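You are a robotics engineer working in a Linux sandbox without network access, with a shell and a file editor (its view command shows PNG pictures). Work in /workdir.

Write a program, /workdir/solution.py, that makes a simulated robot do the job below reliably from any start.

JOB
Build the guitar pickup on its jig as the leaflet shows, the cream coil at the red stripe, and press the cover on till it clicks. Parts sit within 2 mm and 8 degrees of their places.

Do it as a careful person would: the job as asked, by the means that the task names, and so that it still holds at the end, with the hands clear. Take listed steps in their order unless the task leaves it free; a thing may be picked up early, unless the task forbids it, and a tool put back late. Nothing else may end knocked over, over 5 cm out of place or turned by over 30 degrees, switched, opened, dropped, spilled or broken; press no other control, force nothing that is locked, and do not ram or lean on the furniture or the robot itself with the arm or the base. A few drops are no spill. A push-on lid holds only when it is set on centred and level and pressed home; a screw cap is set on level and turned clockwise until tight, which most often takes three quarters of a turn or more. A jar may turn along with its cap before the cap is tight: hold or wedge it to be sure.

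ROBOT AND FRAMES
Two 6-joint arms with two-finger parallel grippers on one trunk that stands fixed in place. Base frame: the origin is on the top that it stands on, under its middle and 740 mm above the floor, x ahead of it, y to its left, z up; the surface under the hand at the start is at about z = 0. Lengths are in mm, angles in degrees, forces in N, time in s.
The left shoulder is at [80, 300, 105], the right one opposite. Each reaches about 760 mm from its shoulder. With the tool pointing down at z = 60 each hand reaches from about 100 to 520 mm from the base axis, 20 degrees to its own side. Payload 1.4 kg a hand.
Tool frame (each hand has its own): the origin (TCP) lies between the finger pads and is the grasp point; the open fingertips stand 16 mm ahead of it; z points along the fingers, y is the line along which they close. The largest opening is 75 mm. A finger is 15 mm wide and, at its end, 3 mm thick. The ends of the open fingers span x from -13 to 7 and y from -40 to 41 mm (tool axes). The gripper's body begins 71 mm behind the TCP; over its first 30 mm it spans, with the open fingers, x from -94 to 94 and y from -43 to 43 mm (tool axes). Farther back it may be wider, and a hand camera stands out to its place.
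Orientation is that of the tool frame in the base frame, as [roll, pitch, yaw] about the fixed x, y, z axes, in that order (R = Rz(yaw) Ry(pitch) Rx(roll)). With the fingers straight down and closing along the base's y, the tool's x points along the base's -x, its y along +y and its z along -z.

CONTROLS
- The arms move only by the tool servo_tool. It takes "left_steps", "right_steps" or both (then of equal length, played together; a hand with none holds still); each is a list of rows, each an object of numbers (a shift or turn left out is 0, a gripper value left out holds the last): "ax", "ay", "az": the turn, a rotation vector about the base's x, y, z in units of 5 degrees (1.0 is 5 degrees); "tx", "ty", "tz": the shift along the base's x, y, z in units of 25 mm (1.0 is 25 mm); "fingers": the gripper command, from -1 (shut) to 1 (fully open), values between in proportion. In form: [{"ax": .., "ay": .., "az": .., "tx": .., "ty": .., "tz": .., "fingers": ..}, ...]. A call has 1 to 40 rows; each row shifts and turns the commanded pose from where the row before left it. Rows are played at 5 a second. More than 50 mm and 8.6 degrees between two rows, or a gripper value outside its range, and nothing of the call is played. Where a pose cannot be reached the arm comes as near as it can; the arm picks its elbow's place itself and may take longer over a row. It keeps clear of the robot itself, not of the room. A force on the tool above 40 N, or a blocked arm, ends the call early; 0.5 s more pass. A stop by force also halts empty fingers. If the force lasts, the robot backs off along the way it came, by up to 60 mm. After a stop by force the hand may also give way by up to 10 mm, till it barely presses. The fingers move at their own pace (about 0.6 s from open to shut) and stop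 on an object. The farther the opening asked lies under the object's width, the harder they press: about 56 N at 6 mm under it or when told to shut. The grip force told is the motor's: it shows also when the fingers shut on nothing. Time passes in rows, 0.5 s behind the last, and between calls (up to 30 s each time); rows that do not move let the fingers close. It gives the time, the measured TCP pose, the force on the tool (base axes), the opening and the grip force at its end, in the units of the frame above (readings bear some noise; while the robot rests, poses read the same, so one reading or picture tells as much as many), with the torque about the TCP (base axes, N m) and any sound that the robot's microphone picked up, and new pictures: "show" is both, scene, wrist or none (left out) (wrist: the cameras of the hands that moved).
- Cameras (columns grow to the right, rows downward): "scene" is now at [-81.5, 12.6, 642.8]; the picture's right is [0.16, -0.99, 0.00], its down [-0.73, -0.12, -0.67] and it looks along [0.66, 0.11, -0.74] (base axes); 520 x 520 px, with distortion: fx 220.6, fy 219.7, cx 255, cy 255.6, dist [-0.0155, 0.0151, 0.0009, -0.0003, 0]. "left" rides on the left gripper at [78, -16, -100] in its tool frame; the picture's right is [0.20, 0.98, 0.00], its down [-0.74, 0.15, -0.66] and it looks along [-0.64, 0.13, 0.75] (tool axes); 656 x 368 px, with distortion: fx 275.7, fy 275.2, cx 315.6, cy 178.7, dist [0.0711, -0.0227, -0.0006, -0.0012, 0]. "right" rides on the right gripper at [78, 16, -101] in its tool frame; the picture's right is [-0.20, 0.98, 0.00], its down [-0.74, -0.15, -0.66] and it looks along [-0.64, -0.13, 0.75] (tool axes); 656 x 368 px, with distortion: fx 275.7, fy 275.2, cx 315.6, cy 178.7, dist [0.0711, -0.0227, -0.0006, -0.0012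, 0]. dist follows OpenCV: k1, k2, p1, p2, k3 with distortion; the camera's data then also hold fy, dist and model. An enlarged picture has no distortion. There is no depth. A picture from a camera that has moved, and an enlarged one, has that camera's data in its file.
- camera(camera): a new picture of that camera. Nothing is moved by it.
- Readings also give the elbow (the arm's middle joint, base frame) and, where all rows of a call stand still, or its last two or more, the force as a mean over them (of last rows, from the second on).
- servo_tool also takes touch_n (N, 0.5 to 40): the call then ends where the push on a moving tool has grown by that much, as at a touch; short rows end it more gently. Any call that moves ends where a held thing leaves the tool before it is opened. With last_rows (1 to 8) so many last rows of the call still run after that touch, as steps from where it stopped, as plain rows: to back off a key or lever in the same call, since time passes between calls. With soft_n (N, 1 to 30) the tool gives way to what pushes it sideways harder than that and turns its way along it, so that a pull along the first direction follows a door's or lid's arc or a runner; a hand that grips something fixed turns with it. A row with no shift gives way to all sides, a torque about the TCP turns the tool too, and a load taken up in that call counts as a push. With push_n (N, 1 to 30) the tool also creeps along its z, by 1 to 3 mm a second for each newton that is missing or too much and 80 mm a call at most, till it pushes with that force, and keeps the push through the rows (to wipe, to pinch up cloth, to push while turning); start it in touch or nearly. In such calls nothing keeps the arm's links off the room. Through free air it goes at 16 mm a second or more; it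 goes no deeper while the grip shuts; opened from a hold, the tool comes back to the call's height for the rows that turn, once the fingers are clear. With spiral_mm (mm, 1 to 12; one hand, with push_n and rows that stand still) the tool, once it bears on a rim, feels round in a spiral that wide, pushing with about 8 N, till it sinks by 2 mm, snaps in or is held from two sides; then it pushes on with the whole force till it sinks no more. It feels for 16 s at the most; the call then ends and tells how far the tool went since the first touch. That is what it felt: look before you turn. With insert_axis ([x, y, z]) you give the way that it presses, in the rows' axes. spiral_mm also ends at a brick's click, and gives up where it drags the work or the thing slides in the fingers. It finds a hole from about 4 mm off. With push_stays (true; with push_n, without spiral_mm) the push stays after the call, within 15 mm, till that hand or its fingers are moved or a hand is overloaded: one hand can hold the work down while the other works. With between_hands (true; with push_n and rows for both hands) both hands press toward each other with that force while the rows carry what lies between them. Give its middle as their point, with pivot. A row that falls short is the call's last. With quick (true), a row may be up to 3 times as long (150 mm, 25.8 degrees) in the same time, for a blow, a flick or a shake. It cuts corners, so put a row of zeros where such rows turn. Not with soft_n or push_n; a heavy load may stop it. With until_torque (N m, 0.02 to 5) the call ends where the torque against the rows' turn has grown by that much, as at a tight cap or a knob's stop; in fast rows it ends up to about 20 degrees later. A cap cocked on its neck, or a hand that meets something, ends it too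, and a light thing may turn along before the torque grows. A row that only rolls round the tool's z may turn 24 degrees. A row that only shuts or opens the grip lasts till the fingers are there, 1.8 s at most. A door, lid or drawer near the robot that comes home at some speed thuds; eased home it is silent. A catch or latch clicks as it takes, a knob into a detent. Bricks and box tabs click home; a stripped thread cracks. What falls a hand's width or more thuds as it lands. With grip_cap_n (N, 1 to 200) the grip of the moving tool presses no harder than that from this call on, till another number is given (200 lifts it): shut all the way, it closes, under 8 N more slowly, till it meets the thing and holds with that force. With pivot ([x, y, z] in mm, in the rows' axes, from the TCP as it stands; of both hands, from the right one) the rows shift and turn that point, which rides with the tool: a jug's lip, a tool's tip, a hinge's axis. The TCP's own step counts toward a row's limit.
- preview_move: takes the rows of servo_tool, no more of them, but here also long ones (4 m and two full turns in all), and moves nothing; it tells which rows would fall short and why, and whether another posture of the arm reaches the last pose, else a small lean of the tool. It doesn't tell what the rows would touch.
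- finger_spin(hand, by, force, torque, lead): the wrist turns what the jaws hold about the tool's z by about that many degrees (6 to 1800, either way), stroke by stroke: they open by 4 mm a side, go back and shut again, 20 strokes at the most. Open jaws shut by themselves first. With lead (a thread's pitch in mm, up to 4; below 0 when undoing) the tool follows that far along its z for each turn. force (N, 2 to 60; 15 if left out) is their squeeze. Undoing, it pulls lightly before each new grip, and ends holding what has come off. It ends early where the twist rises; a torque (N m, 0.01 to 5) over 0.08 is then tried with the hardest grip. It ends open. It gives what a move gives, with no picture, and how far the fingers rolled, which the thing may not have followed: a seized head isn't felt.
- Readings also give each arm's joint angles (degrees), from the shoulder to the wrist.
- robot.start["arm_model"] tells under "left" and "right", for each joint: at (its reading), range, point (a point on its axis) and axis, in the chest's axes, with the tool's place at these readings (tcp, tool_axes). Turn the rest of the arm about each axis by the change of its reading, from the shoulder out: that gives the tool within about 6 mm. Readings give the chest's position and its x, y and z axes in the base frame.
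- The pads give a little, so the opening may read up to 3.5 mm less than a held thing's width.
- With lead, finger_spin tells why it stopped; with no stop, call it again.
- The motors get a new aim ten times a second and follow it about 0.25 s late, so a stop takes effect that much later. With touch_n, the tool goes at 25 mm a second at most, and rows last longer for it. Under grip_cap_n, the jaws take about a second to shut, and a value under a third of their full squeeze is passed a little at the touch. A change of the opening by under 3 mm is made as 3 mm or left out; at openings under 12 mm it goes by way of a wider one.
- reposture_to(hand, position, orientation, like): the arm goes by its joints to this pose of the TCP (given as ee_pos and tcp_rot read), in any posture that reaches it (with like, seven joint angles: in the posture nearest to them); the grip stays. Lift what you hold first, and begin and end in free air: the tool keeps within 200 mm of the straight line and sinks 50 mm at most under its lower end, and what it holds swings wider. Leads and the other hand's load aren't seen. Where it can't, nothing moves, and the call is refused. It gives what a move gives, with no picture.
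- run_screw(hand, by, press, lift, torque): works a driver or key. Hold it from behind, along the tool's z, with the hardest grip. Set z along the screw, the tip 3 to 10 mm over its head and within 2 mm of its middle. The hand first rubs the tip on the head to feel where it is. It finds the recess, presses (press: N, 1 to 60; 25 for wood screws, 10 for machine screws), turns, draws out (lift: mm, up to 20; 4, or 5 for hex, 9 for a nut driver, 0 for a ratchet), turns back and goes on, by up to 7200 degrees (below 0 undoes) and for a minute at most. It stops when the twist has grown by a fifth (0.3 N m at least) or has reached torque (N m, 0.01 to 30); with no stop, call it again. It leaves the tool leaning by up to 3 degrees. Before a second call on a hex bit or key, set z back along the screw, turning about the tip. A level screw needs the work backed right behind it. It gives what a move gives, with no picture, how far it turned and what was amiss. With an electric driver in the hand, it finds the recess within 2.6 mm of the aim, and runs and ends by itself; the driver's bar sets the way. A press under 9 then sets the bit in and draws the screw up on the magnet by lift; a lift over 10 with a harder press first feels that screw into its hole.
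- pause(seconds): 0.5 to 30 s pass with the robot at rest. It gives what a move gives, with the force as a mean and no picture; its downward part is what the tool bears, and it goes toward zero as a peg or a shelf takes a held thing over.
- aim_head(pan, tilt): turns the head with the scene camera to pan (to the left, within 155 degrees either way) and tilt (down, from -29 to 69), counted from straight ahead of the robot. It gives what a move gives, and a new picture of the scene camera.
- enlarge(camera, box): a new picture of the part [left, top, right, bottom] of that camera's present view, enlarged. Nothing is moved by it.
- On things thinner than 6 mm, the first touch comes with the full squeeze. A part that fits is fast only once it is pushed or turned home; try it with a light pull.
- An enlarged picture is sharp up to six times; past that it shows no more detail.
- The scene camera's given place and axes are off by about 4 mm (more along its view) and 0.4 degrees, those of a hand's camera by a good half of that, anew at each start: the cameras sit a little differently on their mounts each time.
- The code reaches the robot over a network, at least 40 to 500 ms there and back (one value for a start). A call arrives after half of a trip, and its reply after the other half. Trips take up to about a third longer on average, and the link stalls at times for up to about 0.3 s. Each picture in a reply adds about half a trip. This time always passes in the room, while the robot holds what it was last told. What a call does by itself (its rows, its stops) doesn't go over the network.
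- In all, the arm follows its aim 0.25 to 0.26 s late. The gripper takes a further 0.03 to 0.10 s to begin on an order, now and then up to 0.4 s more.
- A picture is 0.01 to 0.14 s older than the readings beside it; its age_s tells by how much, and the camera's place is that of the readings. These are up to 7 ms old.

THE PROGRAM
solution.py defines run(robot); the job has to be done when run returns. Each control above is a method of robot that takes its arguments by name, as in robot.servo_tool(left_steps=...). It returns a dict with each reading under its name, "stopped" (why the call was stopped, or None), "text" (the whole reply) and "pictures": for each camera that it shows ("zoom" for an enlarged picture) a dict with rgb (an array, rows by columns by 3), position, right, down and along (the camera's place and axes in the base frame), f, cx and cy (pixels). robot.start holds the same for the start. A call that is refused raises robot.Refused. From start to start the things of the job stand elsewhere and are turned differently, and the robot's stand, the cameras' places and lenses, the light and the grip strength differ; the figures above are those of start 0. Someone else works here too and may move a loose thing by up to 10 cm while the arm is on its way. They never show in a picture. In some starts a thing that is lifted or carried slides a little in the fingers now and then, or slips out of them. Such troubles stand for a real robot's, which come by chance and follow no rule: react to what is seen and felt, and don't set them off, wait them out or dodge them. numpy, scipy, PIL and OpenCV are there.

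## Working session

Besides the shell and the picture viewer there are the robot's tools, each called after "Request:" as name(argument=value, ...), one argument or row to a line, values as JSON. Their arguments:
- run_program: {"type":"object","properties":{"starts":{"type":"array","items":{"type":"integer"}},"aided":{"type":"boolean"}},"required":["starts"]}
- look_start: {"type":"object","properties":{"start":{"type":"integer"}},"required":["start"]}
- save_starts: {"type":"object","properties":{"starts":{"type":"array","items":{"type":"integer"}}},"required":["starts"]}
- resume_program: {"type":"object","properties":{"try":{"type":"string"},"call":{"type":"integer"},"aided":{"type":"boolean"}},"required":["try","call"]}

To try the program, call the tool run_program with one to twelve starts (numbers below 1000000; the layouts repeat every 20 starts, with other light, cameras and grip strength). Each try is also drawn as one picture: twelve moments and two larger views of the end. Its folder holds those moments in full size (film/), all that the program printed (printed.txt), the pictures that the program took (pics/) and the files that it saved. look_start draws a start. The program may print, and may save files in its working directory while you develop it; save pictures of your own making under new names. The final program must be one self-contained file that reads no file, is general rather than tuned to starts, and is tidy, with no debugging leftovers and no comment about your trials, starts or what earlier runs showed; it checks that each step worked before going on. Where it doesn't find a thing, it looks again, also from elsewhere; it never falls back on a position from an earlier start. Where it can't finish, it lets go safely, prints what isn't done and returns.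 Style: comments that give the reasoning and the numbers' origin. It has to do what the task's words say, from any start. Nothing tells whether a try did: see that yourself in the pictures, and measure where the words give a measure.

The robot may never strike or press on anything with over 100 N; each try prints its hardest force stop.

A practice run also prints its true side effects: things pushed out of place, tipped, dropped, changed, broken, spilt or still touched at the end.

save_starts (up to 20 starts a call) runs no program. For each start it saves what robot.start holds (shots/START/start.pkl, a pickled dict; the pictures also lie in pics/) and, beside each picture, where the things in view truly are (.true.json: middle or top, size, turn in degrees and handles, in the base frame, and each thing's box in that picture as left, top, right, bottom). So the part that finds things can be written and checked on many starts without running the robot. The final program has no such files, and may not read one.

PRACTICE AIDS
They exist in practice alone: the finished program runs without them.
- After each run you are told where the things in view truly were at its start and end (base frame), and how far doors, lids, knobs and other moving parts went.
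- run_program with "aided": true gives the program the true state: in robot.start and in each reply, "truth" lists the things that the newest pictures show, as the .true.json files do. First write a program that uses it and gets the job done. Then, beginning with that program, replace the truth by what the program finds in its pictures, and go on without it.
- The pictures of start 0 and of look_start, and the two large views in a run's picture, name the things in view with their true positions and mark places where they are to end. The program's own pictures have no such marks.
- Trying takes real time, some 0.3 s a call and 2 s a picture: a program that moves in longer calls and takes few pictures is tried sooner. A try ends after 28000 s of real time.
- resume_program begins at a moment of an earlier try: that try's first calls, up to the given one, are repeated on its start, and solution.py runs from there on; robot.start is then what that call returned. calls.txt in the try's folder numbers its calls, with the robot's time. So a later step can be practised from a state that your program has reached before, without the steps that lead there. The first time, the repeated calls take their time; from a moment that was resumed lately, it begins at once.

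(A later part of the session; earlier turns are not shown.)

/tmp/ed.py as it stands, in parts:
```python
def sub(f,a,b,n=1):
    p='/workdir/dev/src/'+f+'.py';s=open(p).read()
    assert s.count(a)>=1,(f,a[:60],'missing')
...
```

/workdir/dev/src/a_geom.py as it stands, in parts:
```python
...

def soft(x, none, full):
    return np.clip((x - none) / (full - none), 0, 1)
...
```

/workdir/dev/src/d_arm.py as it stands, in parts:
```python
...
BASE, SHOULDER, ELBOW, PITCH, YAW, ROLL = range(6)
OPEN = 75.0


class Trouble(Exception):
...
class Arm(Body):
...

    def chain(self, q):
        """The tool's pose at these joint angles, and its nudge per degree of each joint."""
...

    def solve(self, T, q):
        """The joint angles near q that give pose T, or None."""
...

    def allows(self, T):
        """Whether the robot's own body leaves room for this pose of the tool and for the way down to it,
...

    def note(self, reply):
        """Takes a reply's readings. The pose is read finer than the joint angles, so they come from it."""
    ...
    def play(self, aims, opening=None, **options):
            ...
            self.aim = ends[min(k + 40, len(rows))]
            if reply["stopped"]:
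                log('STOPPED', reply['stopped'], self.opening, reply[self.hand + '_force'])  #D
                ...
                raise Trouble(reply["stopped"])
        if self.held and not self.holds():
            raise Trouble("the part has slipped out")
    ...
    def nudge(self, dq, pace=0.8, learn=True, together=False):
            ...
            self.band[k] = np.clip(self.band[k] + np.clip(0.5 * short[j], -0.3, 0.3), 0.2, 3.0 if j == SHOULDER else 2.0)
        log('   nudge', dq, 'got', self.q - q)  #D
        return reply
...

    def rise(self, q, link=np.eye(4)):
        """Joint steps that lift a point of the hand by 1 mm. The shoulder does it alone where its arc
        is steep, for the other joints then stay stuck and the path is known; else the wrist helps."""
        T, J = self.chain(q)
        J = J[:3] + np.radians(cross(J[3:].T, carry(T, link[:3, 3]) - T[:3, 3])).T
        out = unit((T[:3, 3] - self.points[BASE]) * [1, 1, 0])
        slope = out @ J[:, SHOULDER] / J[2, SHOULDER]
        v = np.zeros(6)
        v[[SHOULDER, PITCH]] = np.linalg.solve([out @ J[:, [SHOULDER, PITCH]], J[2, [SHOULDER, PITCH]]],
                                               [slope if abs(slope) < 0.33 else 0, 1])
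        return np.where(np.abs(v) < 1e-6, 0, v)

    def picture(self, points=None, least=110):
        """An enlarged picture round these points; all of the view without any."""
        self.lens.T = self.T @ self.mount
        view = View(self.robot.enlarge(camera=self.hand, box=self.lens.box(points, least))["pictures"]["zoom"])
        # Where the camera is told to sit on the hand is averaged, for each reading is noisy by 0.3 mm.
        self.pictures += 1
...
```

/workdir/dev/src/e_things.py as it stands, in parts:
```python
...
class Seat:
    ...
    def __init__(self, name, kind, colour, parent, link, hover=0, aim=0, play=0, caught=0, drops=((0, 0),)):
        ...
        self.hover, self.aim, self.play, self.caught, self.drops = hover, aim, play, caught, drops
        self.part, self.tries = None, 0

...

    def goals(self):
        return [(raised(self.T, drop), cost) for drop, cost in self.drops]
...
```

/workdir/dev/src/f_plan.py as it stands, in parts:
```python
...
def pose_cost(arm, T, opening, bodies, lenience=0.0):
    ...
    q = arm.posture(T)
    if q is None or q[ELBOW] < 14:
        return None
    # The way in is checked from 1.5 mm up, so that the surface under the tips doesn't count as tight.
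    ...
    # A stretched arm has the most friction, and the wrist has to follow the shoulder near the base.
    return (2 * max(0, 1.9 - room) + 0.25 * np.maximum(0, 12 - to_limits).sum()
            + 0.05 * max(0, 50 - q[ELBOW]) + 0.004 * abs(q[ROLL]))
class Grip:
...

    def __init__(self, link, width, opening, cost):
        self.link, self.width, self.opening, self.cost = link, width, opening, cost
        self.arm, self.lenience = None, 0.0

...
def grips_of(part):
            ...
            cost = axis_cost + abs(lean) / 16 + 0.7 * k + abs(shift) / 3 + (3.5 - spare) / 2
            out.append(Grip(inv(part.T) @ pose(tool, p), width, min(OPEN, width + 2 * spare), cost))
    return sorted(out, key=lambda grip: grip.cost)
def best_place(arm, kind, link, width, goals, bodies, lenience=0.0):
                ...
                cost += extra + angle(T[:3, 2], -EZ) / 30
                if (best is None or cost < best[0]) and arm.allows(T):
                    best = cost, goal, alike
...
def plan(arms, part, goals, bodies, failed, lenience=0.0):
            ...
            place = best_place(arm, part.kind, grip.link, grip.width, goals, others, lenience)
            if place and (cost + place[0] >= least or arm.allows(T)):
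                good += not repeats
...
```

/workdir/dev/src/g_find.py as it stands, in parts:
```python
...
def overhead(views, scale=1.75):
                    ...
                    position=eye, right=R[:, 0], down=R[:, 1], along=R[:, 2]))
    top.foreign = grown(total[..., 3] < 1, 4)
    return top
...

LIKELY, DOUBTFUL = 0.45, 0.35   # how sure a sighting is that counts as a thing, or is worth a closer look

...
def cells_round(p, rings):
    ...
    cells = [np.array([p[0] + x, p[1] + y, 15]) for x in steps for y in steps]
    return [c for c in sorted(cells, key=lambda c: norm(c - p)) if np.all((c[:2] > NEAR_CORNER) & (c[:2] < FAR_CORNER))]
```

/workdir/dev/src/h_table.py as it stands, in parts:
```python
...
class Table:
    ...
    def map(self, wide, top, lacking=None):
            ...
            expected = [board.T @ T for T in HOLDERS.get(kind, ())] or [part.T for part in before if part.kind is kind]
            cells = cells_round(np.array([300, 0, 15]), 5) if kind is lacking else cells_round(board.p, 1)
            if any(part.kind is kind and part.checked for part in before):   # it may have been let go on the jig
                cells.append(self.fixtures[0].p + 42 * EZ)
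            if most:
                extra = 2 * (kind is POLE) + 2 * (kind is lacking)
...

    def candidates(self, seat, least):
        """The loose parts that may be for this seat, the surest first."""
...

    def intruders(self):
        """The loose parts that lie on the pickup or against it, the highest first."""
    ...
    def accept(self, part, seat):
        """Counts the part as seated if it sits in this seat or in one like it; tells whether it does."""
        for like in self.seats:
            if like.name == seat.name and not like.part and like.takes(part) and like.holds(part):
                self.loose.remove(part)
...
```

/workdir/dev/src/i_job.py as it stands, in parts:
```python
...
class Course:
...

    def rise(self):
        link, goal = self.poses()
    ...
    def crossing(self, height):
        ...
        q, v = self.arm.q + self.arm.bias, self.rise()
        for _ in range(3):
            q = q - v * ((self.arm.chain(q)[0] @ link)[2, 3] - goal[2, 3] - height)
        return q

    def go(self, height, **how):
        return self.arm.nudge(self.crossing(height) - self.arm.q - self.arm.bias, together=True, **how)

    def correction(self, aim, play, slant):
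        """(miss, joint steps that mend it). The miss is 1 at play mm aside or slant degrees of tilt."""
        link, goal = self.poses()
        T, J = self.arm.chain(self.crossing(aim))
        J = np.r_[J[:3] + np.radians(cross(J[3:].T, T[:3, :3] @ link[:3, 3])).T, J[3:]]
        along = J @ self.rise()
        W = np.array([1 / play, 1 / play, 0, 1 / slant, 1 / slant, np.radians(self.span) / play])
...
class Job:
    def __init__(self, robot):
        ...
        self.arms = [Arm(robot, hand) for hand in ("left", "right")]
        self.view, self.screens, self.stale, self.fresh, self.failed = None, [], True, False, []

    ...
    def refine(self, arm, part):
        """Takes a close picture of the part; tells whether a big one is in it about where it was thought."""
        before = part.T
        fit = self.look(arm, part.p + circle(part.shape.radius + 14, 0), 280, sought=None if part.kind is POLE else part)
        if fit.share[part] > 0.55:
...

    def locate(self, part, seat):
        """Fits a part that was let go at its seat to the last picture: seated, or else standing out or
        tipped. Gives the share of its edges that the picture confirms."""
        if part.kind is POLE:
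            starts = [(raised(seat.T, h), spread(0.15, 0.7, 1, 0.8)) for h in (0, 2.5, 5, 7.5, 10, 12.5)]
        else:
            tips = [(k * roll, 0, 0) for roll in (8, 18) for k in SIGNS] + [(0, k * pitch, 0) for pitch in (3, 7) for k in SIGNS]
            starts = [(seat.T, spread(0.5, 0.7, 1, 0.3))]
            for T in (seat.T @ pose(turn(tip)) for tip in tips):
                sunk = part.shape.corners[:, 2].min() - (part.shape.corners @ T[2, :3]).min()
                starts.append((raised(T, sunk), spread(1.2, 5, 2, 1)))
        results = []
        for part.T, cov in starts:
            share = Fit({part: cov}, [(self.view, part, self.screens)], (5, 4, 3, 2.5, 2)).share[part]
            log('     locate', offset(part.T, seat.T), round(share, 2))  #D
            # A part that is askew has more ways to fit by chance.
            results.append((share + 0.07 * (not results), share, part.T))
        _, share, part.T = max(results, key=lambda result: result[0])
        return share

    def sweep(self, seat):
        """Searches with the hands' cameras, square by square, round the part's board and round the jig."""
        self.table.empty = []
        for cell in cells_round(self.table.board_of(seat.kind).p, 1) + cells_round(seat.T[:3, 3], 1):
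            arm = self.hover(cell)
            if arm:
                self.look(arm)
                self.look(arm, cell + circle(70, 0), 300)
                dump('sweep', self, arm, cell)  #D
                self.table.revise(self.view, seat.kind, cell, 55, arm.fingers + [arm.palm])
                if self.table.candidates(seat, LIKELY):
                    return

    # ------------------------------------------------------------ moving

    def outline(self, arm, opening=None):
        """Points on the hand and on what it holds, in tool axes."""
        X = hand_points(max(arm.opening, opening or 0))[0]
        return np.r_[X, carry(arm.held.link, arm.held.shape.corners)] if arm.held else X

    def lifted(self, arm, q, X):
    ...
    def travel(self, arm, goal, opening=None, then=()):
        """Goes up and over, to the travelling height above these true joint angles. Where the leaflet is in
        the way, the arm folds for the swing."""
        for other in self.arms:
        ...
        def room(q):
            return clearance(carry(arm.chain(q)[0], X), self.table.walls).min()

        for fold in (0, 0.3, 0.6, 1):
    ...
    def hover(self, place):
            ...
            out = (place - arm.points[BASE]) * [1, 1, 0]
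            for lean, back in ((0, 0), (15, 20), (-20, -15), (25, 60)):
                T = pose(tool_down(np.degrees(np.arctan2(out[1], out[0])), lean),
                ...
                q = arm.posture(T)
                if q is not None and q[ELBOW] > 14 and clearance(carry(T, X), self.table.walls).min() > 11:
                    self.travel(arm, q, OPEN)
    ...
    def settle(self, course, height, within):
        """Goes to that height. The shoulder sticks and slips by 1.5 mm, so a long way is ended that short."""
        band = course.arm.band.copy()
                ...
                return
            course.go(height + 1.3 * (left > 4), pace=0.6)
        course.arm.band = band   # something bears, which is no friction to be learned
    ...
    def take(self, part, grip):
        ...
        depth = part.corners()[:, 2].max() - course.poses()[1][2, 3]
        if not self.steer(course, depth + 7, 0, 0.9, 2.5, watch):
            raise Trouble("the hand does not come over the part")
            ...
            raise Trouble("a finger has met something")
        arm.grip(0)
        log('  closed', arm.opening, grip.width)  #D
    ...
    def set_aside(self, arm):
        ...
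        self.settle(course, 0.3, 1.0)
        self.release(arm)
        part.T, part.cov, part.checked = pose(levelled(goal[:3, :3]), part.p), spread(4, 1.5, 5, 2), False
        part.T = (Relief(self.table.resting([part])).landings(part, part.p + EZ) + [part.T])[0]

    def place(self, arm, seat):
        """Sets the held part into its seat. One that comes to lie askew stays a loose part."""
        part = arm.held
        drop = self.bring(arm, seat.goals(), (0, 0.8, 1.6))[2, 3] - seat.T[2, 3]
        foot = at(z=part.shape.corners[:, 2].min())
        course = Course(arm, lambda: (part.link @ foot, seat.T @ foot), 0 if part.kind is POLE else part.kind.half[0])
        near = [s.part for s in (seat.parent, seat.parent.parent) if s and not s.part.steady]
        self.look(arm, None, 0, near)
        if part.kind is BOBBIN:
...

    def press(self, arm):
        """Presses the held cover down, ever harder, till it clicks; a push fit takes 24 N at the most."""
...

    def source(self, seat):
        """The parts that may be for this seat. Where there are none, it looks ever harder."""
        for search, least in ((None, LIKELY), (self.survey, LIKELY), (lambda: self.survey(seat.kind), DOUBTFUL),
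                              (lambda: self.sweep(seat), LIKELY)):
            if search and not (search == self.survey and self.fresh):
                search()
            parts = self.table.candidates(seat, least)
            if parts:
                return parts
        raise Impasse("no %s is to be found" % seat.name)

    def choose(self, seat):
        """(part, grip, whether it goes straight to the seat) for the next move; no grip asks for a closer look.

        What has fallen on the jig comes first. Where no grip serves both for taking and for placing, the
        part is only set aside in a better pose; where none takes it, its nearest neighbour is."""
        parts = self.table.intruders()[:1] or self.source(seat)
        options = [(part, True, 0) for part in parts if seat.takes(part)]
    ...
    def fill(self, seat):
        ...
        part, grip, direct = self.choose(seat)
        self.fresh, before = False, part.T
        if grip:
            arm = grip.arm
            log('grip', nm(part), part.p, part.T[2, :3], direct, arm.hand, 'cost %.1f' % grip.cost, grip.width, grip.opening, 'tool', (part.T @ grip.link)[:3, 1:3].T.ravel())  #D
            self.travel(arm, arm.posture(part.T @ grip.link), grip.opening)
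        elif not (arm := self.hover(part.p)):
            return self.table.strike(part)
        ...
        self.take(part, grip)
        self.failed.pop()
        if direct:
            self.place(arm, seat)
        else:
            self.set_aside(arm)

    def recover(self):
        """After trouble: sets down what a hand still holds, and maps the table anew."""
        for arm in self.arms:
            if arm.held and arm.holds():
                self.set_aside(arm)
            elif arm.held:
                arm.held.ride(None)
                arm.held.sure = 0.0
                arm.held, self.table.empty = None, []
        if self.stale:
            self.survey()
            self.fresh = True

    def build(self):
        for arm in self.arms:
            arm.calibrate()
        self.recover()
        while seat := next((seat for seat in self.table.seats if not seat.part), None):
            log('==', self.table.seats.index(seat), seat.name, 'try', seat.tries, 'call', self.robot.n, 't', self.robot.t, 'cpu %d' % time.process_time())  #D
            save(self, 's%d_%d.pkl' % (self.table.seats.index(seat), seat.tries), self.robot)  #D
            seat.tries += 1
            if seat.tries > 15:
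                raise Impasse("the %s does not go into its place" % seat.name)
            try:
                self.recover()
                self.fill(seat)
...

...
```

View /tmp/a.png

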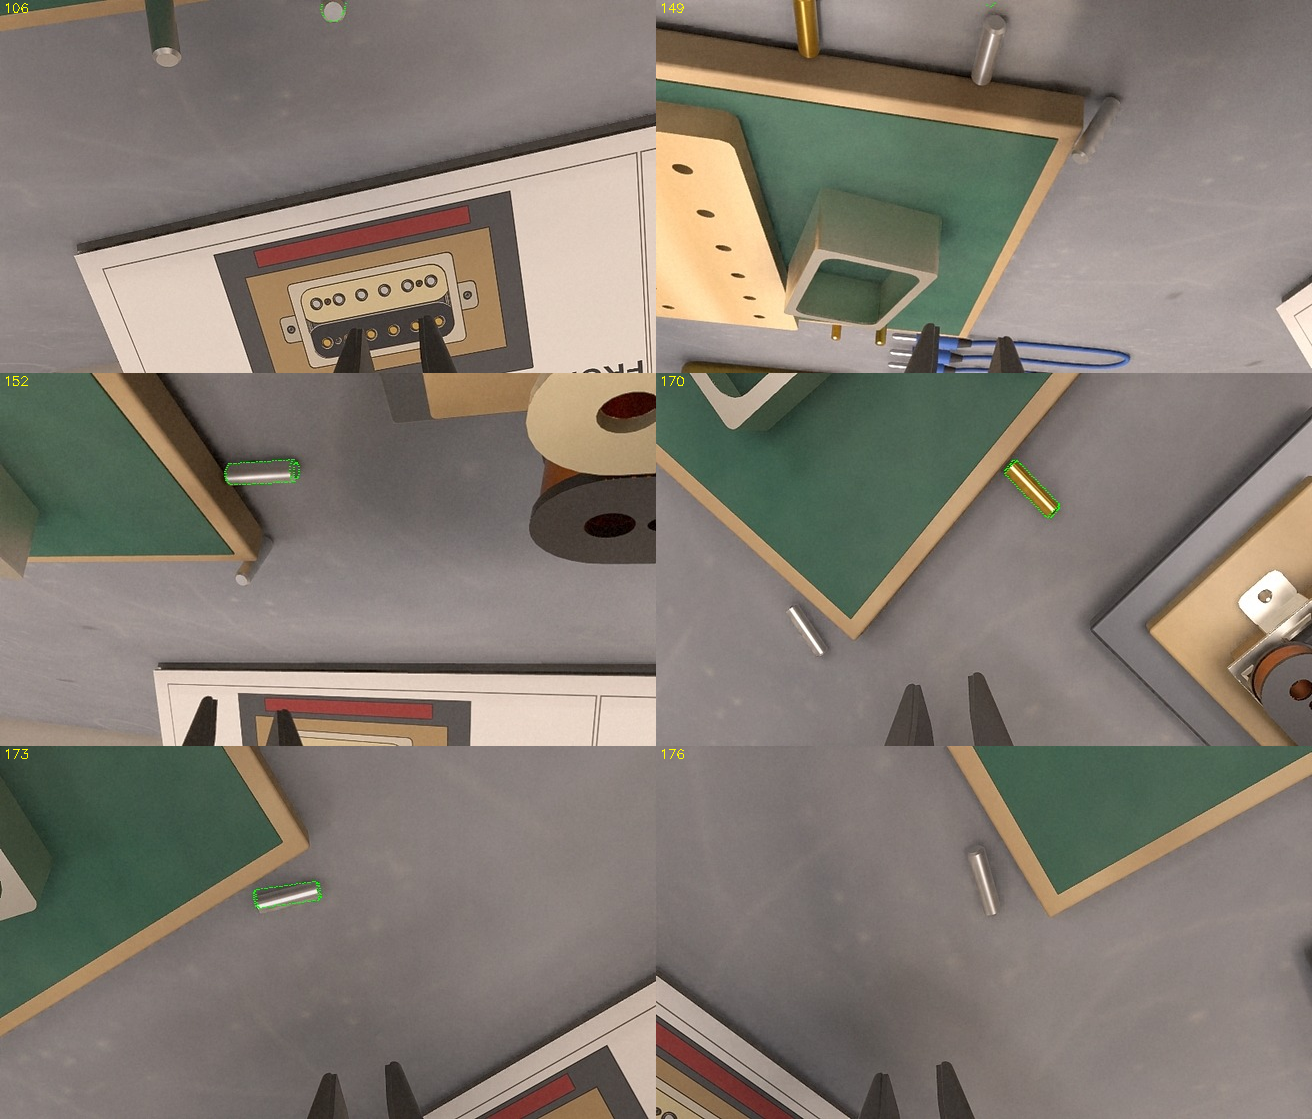

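```bash
cd /workdir; python3 - <<'E'
import sys;sys.path.insert(0,'/workdir/dev')
from ed import *
# ---------------- arm
between('d_arm','    def allows(','    def note(','''    def room(self, q):
        """How far the hand is from where the robot would stop it, to keep clear of its upper arm, its column
        and the camera's mast. The distances were fitted to what preview_move allows; they hold for the read angles."""
        T, _, points = self.frames(q - self.bias)
        upper, column = points[[SHOULDER, ELBOW]], points[BASE] * [1, 1, 0] + np.outer((0, 70), EZ)
        body, nose, camera, tcp = carry(T, [(-44, 0, -50), (-44, 0, 0), (78, self.mount[1, 3], -160), (0, 0, 0)])
        return min(beside(body, *upper) - 115, beside(nose, *upper) - 92, beside(camera, *upper) - 77,
                   beside(body, *column) - 146, beside(tcp, *column) - 96, norm(body[:2] - MAST) - 146)

''')
between('d_arm','    def chain(','    def solve(','''    def frames(self, q):
        """The tool's pose at these joint angles, and each joint's axis and a point on it."""
        T, axes, points = np.eye(4), [], []
        for axis, point, by in zip(self.axes, self.points, q - self.zero):
            axes.append(T[:3, :3] @ axis)
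            points.append(carry(T, point))
            R = turn(axis * by)
            T = T @ pose(R, point - R @ point)
        return T @ self.home, np.array(axes), np.array(points)

    def chain(self, q):
        """The tool's pose at these joint angles, and its nudge per degree of each joint."""
        T, axes, points = self.frames(q)
        return T, np.r_[np.radians(cross(axes, T[:3, 3] - points)).T, axes.T]

''')
sub('d_arm','''OPEN = 75.0
''','''OPEN = 75.0
MAST = np.array([10, 0])      # where the scene camera's mast stands
''')
sub('a_geom','''def soft(''','''def beside(p, a, b):
    """Distance of a point from the line between a and b."""
    return norm(p - a - np.clip((p - a) @ (b - a) / norm(b - a) ** 2, 0, 1) * (b - a))


def soft(''')
between('d_arm','''            if reply["stopped"]:''','''        if self.held and not''','''            # Friction leaves a joint 3 degrees off at the most; more means that the robot has held it back.
            astray = np.abs(self.q - self.aim).max() > 5 and "push_n" not in options
            if reply["stopped"] or astray:
                log('STOPPED', reply['stopped'], self.opening, reply[self.hand + '_force'], self.q - self.aim, reply['text'][:300] if astray else '')  #D
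                self.resync()
                raise Trouble(reply["stopped"] or "the arm has not followed")
''')
between('d_arm','    def rise(','    def picture(','''    def rise(self, q, link=np.eye(4)):
        """Joint steps that lift a point of the hand by 1 mm. The shoulder does it alone where its arc is
        steep, for the other joints then stay stuck and the path is known; else the wrist helps. Close to
        the base the shoulder has no lever, and the hand goes straight up."""
        T, J = self.chain(q)
        J = np.r_[J[:3] + np.radians(cross(J[3:].T, T[:3, :3] @ link[:3, 3])).T, J[3:]]
        out = (T[:3, 3] - self.points[BASE]) * [1, 1, 0]
        radial, v = unit(out) @ J[:3], np.zeros(6)
        if norm(out) < 140:
            team = [SHOULDER, ELBOW, PITCH]
            v[team] = np.linalg.solve([radial[team], J[2, team], np.ones(3)], [0, 1, 0])
        else:
            team, slope = [SHOULDER, PITCH], radial[SHOULDER] / J[2, SHOULDER]
            v[team] = np.linalg.solve([radial[team], J[2, team]], [slope if abs(slope) < 0.33 else 0, 1])
        return np.where(np.abs(v) < 1e-6, 0, v)

''')
sub('d_arm',"""log('   nudge', dq, 'got', self.q - q)""","""log('   nudge', dq, 'got', self.q - q);note_band(self, q, dq, brief, lead, learn)""")
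# ---------------- plan
sub('f_plan','''    if q is None or q[ELBOW] < 14:
        return None''','''    if q is None or q[ELBOW] < 14 or (own := arm.room(q)) < -5 * lenience:
        return None''')
sub('f_plan','''    return (2 * max(0, 1.9 - room) + ''','''    return (2 * max(0, 1.9 - room) + 0.4 * max(0, 15 - own) + ''')
sub('f_plan','''(best is None or cost < best[0]) and arm.allows(T):''','''best is None or cost < best[0]:''')
sub('f_plan','''if place and (cost + place[0] >= least or arm.allows(T)):''','''if place:''')
sub('f_plan','''    def __init__(self, link, width, opening, cost):
        self.link, self.width, self.opening, self.cost = link, width, opening, cost
''','''    def __init__(self, link, width, opening, depth, cost):
        self.link, self.width, self.opening, self.cost = link, width, opening, cost
        self.slack = float(np.clip(depth / 4, 0.8, 1.5))   # by how much the depth may be missed
''')
sub('f_plan','''width + 2 * spare), cost))''','''width + 2 * spare), depth, cost))''')
# ---------------- find
sub('g_find','''LIKELY, DOUBTFUL = ''','''def filling(view, seat, screens):
    """The colour of the pole in the seat's hole, or None where it is hidden or shows the coil's dark copper."""
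    X = carry(seat.T, np.r_[circle(0.6, 8.5, n=4), circle(1.4, 8.5, n=10)])
    X = X[view.sees(X) & ~hidden(view, X, screens)]
    if len(X) < 9:
        return None
    rgb = np.median(view.colours(view.pixel(X)), axis=0)
    a, b = tints(rgb)
    log('   filling %.2f %.2f %.2f' % (a, b, rgb.mean() / np.percentile(view.image[::8, ::8].mean(2), 92)))  #D
    return None if a > 0.6 or rgb.mean() < 20 else "gold" if b > 0.55 else "silver"


LIKELY, DOUBTFUL = ''')
sub('e_things','self.part, self.tries = None, 0','self.part, self.tries, self.searches = None, 0, 0')
sub('e_things','''    def goals(self):''','''    def supports(self):
        """The parts under this seat."""
        return [seat.part for seat in (self.parent, self.parent.parent) if seat and not seat.part.steady]

    def goals(self):''')
between('h_table','    def candidates(','    def intruders(','''    def candidates(self, seat):
        """The loose parts that may be for this seat: the likely ones or else the doubtful, the surest first.
        Far from both its board and the jig, a sighting counts less."""
        def merit(part):
            away = min(norm(part.p - fixture.p) for fixture in (self.fixtures[0], self.board_of(part.kind)))
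            return part.sure + part.checked + (part.colour == seat.colour) - max(0, away - 150) / 200

        parts = sorted((part for part in self.loose if part.sure > DOUBTFUL and seat.takes(part)), key=merit)[::-1]
        return [part for part in parts if part.sure > LIKELY] or parts

    def open_seats(self, name):
        return [seat for seat in self.seats if seat.name == name and not seat.part]

''')
sub('h_table','''        for like in self.seats:
            if like.name == seat.name and not like.part and like.takes(part) and like.holds(part):''','''        for like in self.open_seats(seat.name):
            if like.takes(part) and like.holds(part):''')
sub('h_table','''            if any(part.kind is kind and part.checked for part in before):   # it may have been let go on the jig
                cells.append(self.fixtures[0].p + 42 * EZ)
''','')
sub('h_table','''cells_round(np.array([300, 0, 15]), 5) if kind is lacking else cells_round(board.p, 1)''','''cells_round(board.p, 3 if kind is lacking else 1)''')
sub('g_find','''np.all((c[:2] > NEAR_CORNER) & (c[:2] < FAR_CORNER))]''','''np.all((c[:2] > NEAR_CORNER + 30) & (c[:2] < FAR_CORNER - 30))]''')
sub('g_find','''    top.foreign = grown(total[..., 3] < 1, 4)''','''    top.foreign = grown(np.pad(total[2:-2, 2:-2, 3] < 1, 2, constant_values=True), 4)''')
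# ---------------- job
sub('i_job','''    def go(self, height, **how):
        return self.arm.nudge(self.crossing(height) - self.arm.q - self.arm.bias, together=True, **how)
''','''    def go(self, height, **how):
        """A short way is left to the shoulder alone: it mends the shoulder's own slip, along the same arc."""
        dq = self.crossing(height) - self.arm.q - self.arm.bias
        if abs(self.height() - height) < 3.5 and not dq[ELBOW]:
            dq[PITCH] = 0
        self.arm.nudge(dq, together=True, **how)
''')
sub('i_job','''self.view, self.screens, self.stale, self.fresh, self.failed = None, [], True, False, []''','''self.view, self.screens, self.stale, self.failed, self.astray = None, [], True, [], None''')
between('i_job','    def locate(','    # ------------------------------------------------------------ moving','''    def locate(self, part, seat):
        """Fits the part to the last picture: in the seat, or else standing out of it or tipped. Tells whether
        it is there in one of these ways."""
        screens = [screen for screen in self.screens if screen[0] is not part]
        if part.kind is POLE:
            starts = [(raised(seat.T, h), spread(0.15, 0.7, 1, 0.8)) for h in (0, 2.5, 5, 7.5, 10, 12.5)]
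        else:
            tips = [(k * roll, 0, 0) for roll in (8, 18) for k in SIGNS] + [(0, k * pitch, 0) for pitch in (3, 7) for k in SIGNS]
            starts = [(seat.T, spread(0.5, 0.7, 1, 0.3))]
            for T in (seat.T @ pose(turn(tip)) for tip in tips):
                sunk = part.shape.corners[:, 2].min() - (part.shape.corners @ T[2, :3]).min()
                starts.append((raised(T, sunk), spread(1.2, 5, 2, 1)))
        results = []
        for part.T, cov in starts:
            share = Fit({part: cov}, [(self.view, part, screens)], (5, 4, 3, 2.5, 2)).share[part]
            log('     locate', offset(part.T, seat.T), round(share, 2))  #D
            # A part that is askew has more ways to fit by chance.
            results.append((share + 0.07 * (not results), share, part.T))
        _, share, part.T = max(results, key=lambda result: result[0])
        part.cov = spread(0.7, 2, 1.5, 0.5)
        snap(self.view, [part], self.screens)  #D
        log('  PLACED', offset(part.T, seat.T), round(share, 2))  #D
        if part.kind is POLE and (seat.holds(part) or share < 0.55):
            # Of a seated pole little more shows than of the hole's own rim, so its colour has to tell.
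            part.T = seat.T
            return filling(self.view, seat, screens) == seat.colour
        return share > 0.5 and colour_of(self.view, part, screens) == seat.colour

    def inspect(self, seat):
        """Looks at the pickup from above for a part that has gone astray, and may have fallen on it or into place."""
        arm = self.hover(seat.T[:3, 3])
        if arm is None:
            return
        self.look(arm, None, 0, seat.supports())
        self.look(arm, carry(self.table.fixtures[0].T, rect(130, 90, 40)), 200, seat.supports())
        dump('astray', self, arm, seat)  #D
        for like in self.table.open_seats(seat.name):
            part = Thing(seat.kind, like.T)
            part.colour, part.checked = seat.colour, True
            if self.locate(part, like):
                self.table.loose = [other for other in self.table.loose
                                    if other.kind is not part.kind or norm(other.p - part.p) > 10] + [part]
                self.table.accept(part, like)
                return
        self.table.revise(self.view, seat.kind, seat.T[:3, 3], 50, arm.fingers + [arm.palm])

    def sweep(self, seat, cells):
        """Searches these squares with the hands' cameras."""
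        for cell in cells:
            arm = self.hover(cell)
            if arm:
                self.look(arm)
                self.look(arm, cell + circle(70, 0), 300)
                dump('sweep', self, arm, cell)  #D
                seen = self.table.revise(self.view, seat.kind, cell, 55, arm.fingers + [arm.palm])
                log('SWEEP', cell, [(p.colour, p.p, round(p.sure, 2)) for p in seen])  #D
                if any(seat.takes(part) for part in seen):
                    return False
        return True

''')
sub('i_job','''            return clearance(carry(arm.chain(q)[0], X), self.table.walls).min()
''','''            return min(clearance(carry(arm.chain(q)[0], X), self.table.walls).min(), arm.room(q))
''')
sub('i_job','''Where the leaflet is in
        the way, the arm folds for the swing.''','''Where the leaflet or the
        robot is in the way, the arm folds for the swing.''')
sub('i_job','''((0, 0), (15, 20), (-20, -15), (25, 60)):''','''((0, 0), (15, 20), (-20, -15), (25, 60), (-30, -40)):''')
sub('i_job','''                if q is not None and q[ELBOW] > 14 and clearance(carry(T, X), self.table.walls).min() > 11:''','''                if q is not None and q[ELBOW] > 14 and min(arm.room(q), clearance(carry(T, X), self.table.walls).min()) > 11:''')
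sub('i_job','''            course.go(height + 1.3 * (left > 4), pace=0.6)''','''            course.go(height + (1.6 - within) * (left > 4), pace=0.6)''')
sub('i_job','''The shoulder sticks and slips by 1.5 mm, so a long way is ended that short.''','''The shoulder sticks and slips by 1.5 mm, so a long way is aimed short.''')
between('i_job','''        if not self.steer(course, depth + 7''','''        arm.grip(0)''','''        for _ in range(3):
            if not self.steer(course, depth + 7, 0, 0.9, 2.5, watch):
                raise Trouble("the hand does not come over the part")
            self.settle(course, 0, grip.slack)
            watch()
            self.settle(course, 0, grip.slack + 0.3)
            if course.correction(0, 2.5, 6)[0] < 1 and course.height() < grip.slack + 1:
                break
            log('AGAIN')  #D
            course.go(depth + 8)
        else:
            raise Trouble("the fingers do not come down round the part")
''')
sub('i_job','''        near = [s.part for s in (seat.parent, seat.parent.parent) if s and not s.part.steady]
''','''        near = seat.supports()
''')
between('i_job','''        self.release(arm)
        part.T = seat.T''','    def press(','''        self.release(arm)
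        arm.grip(OPEN)   # narrow fingers can hide the part
        part.T = seat.T
        look()
        dump('placed', self, arm, part, seat)  #D
        if not self.locate(part, seat):
            raise Trouble("the part is not to be seen in its place")
        self.table.accept(part, seat)

''')
between('i_job','    def source(','    def choose(','''    def source(self, seat):
        """The parts that may be for this seat. Where there are none, it looks ever harder."""
        board, jig = self.table.board_of(seat.kind).p, seat.T[:3, 3]
        while not (parts := self.table.candidates(seat)):
            log('SEARCH', seat.searches)  #D
            seat.searches += 1
            if seat.searches in (1, 3, 5):
                self.table.empty = self.table.empty if seat.searches < 5 else []
                self.survey(seat.kind if seat.searches > 1 else None)
            elif seat.searches in (2, 4):
                cells = cells_round(board, 1) if seat.searches == 2 else cells_round(jig, 1) + cells_round(board, 2)[9:]
                seat.searches -= not self.sweep(seat, cells)
            else:
                raise Impasse("no %s is to be found" % seat.name)
        return parts

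''')
sub('i_job','''        self.fresh, before = False, part.T
''','''        before = part.T
''')
sub('i_job','''            self.travel(arm, arm.posture(part.T @ grip.link), grip.opening)
''','''            # A leaning hand sees the part only from back along its own axis.
            T = part.T @ grip.link
            q = arm.posture(T @ at(z=-60)) if angle(T[:3, 2], -EZ) > 12 else None
            self.failed.append(T)
            self.travel(arm, arm.posture(T) if q is None or arm.room(q) < 10 else q, grip.opening)
            self.failed.pop()
''')
sub('i_job','''        self.failed.pop()
        if direct:
            self.place(arm, seat)
        else:
            self.set_aside(arm)
''','''        self.failed.pop()
        self.astray = seat
        if direct:
            self.place(arm, seat)
        else:
            self.set_aside(arm)
        self.astray = None
''')
between('i_job','    def recover(','    def finish(','''    def recover(self):
        """After trouble: sets down what a hand still holds, maps the table anew, and looks for a lost part on the jig."""
        for arm in self.arms:
            if arm.held and arm.holds():
                self.set_aside(arm)
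            elif arm.held:
                self.table.loose.remove(arm.held)
                arm.held, self.table.empty = None, []
        if self.stale:
            self.survey()
        if self.astray:
            self.astray.searches = 1
            self.inspect(self.astray)
            self.astray = None

    def build(self):
        for arm in self.arms:
            arm.calibrate()
        self.recover()
        while seat := next((seat for seat in self.table.seats if not seat.part), None):
            log('==', self.table.seats.index(seat), seat.name, 'try', seat.tries, 'call', self.robot.n, 't', self.robot.t, 'cpu %d' % time.process_time())  #D
            save(self, 's%d_%d.pkl' % (self.table.seats.index(seat), seat.tries), self.robot)  #D
            seat.tries += 1
            if seat.tries > 20:
                raise Impasse("the %s does not go into its place" % seat.name)
            try:
                self.recover()
                if not seat.part:
                    self.fill(seat)
            except Trouble as trouble:
                log('TROUBLE', trouble, 'call', self.robot.n)  #D
                self.stale = True

''')
E
cat >> dev/lib.py <<'E'
def note_band(arm,q,dq,brief,lead,learn):
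    with open('bands.txt','a') as f: f.write(json.dumps([arm.hand,bool(learn),arm.held is not None]+[np.round(x,3).tolist() for x in(q,dq,brief*1.,lead,arm.q-q,arm.T[:3,3])])+'\n')
E
python3 - <<'E'
import sys; sys.path.insert(0,'/workdir/dev')
import os;os.environ['NOSNAP']='1'
from lib import *
import lib
lib._log[0]=sys.stdout
job=load('/workdir/runs/028_start2/s5_0.pkl');arm=job.arms[0]
print(arm.axes.round(2))
seat=job.table.seats[5];seat.searches=0
t=time.time();part,g,d=job.choose(seat);T=part.T@g.link;q=arm.posture(T);print(d,g.cost,g.width,q,arm.room(q),T[:3,2],time.time()-t,arm.rise(q))
X=job.outline(arm,g.opening);b=job.lifted(arm,q,X);print(b,arm.room(b));q2=arm.posture(T@at(z=-60));print(q2,arm.room(q2))
for f in sorted(glob.glob(f'/workdir/runs/028_start[046]/o/*placed.pkl'))[::4]:
    job,arm,part,seat=load(f)
    if part.kind is POLE: print(f[-22:],[filling(job.view,s,[x for x in job.screens if x[0].shape is not POLE.shape]) for s in (seat,job.table.seats[11],job.table.seats[14])])
E
```

```text
[[ 0.    0.   -1.  ]
 [ 0.01  1.    0.  ]
 [ 0.01  1.    0.  ]
 [ 0.01  1.    0.  ]
 [ 1.   -0.01 -0.01]
 [ 0.01  0.01  1.  ]]
True 2.8875 66.7 [ -1.49  14.01 130.17  70.44  94.72  -6.77] 2.2754735804562785 [-0.57  0.07 -0.82] 0.46156764030456543 [ 0.   -0.16 -0.09  0.25  0.    0.  ]
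[ -1.49   5.63 123.34  85.66  94.72  -6.77] 3.9369469976073646
[ -0.43  14.27 116.39  84.03  94.12  -5.9 ] 24.34063264178073
   filling 0.15 0.17 0.48
   filling 0.86 0.90 0.22
   filling 1.03 0.27 0.04
tart0/o/140_placed.pkl ['silver', None, None]
   filling 0.08 0.12 0.72
   filling 0.78 0.88 0.23
   filling 0.90 0.20 0.04
tart4/o/129_placed.pkl ['silver', None, None]
   filling 0.13 0.11 0.60
   filling 1.03 0.96 0.14
   filling 0.92 0.24 0.03
tart6/o/145_placed.pkl ['silver', None, None]
```

```bash
cd /workdir; python3 - <<'E'
import sys;sys.path.insert(0,'/workdir/dev')
from ed import *
sub('d_arm','''the hand goes straight up."""''','''the hand backs off along its own axis."""''')
sub('d_arm','''np.ones(3)], [0, 1, 0])''','''np.ones(3)], [unit(out) @ T[:3, 2] / T[2, 2], 1, 0])''')
E
cat > dev/p_poles.py <<'E'
import sys, signal; sys.path.insert(0,'/workdir/dev')
from lib import *
import lib
lib.LIMIT=260
def run(robot):
    try: go(Counting(robot))
    except Watchdog: pass
def go(robot):
    s=int(os.getcwd().split('start')[-1])%20;tr=survey_data(s)[2]
    job=Job(robot)
    for a in job.arms: a.calibrate()
    job.recover();tb=job.table;F=tb.fixtures
    tray=[x for x in tr if 'tray' in x['name']][0]['centre'];off=F[1].p-np.array([tray[0]+40,tray[1]+307,0])
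    P=[x for x in tr if 'pole piece' in x['name'] and 'board' not in x['name']]
    odd=[x for x in P if 10<x['tilt']<170];n=0
    todo=[(x,0,0) for x in odd]+[(x,75,0) for x in odd]+[(x,None,0) for x in odd]+[(x,0,0) for x in P if x not in odd and 'silver' in x['name']]+[(x,-60,25) for x in odd]
    for x,yaw,lean in todo:
        c=x['centre']+off*[1,1,0];arm=job.arms[1]
        try:
            if yaw is None:
                part=min((p for p in tb.loose if p.kind is POLE),key=lambda p:norm(p.p-c))
                if norm(part.p-c)>8: continue
                goal=pose(None,(300,0,54));g=plan([arm],part,[(goal,0)],tb.bodies(),[])
                if not g: continue
                q=arm.posture(part.T@g.link@at(z=-60))
            else:
                out=c-arm.points[BASE];T=pose(tool_down(np.degrees(np.arctan2(out[1],out[0]))+yaw,lean),c+7*EZ)@at(z=-70);q=arm.posture(T)
                if clearance(carry(T,hand_points(12)[0]),tb.walls).min()<8: continue
            if q is None or arm.room(q)<10: continue
            job.travel(arm,q,12);job.look(arm);job.look(arm,c+circle(23,0),280)
            save((job,arm,c,x,[(y['name'],y['centre']+off*[1,1,0],y['tilt']) for y in P]),'v%02d.pkl'%n,robot);n+=1
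        except Trouble as t: log('TROUBLE',t)
E
cp dev/p_poles.py solution.py; python3 - <<'E'
import sys; sys.path.insert(0,'/workdir/dev')
from lib import *
for s in range(20):
    tr=survey_data(s)[2];print(s,[(x['name'][0],int(x['tilt'])) for x in tr if 'pole piece' in x['name'] and 'board' not in x['name'] and 10<x['tilt']<170],end='; ')
print([x for x in tr if 'pole piece' in x['name']][0])
E
```

```text
0 [('s', 90)]; 1 [('s', 90)]; 2 [('s', 90)]; 3 [('g', 90)]; 4 [('s', 90)]; 5 []; 6 [('s', 27), ('s', 90), ('g', 90)]; 7 []; 8 []; 9 []; 10 [('s', 90)]; 11 [('g', 90), ('g', 90), ('s', 90), ('g', 90)]; 12 []; 13 [('g', 90)]; 14 [('s', 90)]; 15 [('s', 90)]; 16 [('s', 90), ('s', 90)]; 17 [('g', 90)]; 18 [('g', 90)]; 19 [('g', 90), ('g', 27)]; {'name': 'silver pole piece', 'centre': [377.0, -244.0, 21.0], 'size': [5.0, 5.0, 18.0], 'yaw': 124.0, 'tilt': 0, 'foot_top_z': [12.0, 30.0]}
```

```bash
cd /workdir; ls; ls dev dev/src; wc -l dev/src/*; cat solution.py
```

```text
dev
ev.sh
lg.sh
log.txt
ov.py
pics
runs
shots
solution.py
start0
tile.py
dev:
__pycache__
an1.py
an2.py
dev_solution.py
ed.py
f1.py
k0.py
kin0.py
lib.py
m0.py
old_view.py
p_poles.py
par.py
plot.py
show.py
src
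t_col.py
t_crop.py
t_find.py
t_loc.py
t_map.py
t_self.py
t_self2.py

dev/src:
a_geom.py
b_parts.py
c_view.py
d_arm.py
e_things.py
f_plan.py
g_find.py
h_table.py
i_job.py
j_run.py
   231 dev/src/a_geom.py
   119 dev/src/b_parts.py
   356 dev/src/c_view.py
   244 dev/src/d_arm.py
   118 dev/src/e_things.py
   149 dev/src/f_plan.py
   327 dev/src/g_find.py
   140 dev/src/h_table.py
   575 dev/src/i_job.py
    11 dev/src/j_run.py
  2270 total
import sys, signal; sys.path.insert(0,'/workdir/dev')
from lib import *
import lib
lib.LIMIT=260
def run(robot):
    try: go(Counting(robot))
    except Watchdog: pass
def go(robot):
    s=int(os.getcwd().split('start')[-1])%20;tr=survey_data(s)[2]
    job=Job(robot)
    for a in job.arms: a.calibrate()
    job.recover();tb=job.table;F=tb.fixtures
    tray=[x for x in tr if 'tray' in x['name']][0]['centre'];off=F[1].p-np.array([tray[0]+40,tray[1]+307,0])
    P=[x for x in tr if 'pole piece' in x['name'] and 'board' not in x['name']]
    odd=[x for x in P if 10<x['tilt']<170];n=0
    todo=[(x,0,0) for x in odd]+[(x,75,0) for x in odd]+[(x,None,0) for x in odd]+[(x,0,0) for x in P if x not in odd and 'silver' in x['name']]+[(x,-60,25) for x in odd]
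    for x,yaw,lean in todo:
        c=x['centre']+off*[1,1,0];arm=job.arms[1]
        try:
            if yaw is None:
                part=min((p for p in tb.loose if p.kind is POLE),key=lambda p:norm(p.p-c))
                if norm(part.p-c)>8: continue
                goal=pose(None,(300,0,54));g=plan([arm],part,[(goal,0)],tb.bodies(),[])
                if not g: continue
                q=arm.posture(part.T@g.link@at(z=-60))
            else:
                out=c-arm.points[BASE];T=pose(tool_down(np.degrees(np.arctan2(out[1],out[0]))+yaw,lean),c+7*EZ)@at(z=-70);q=arm.posture(T)
                if clearance(carry(T,hand_points(12)[0]),tb.walls).min()<8: continue
            if q is None or arm.room(q)<10: continue
            job.travel(arm,q,12);job.look(arm);job.look(arm,c+circle(23,0),280)
            save((job,arm,c,x,[(y['name'],y['centre']+off*[1,1,0],y['tilt']) for y in P]),'v%02d.pkl'%n,robot);n+=1
        except Trouble as t: log('TROUBLE',t)
```

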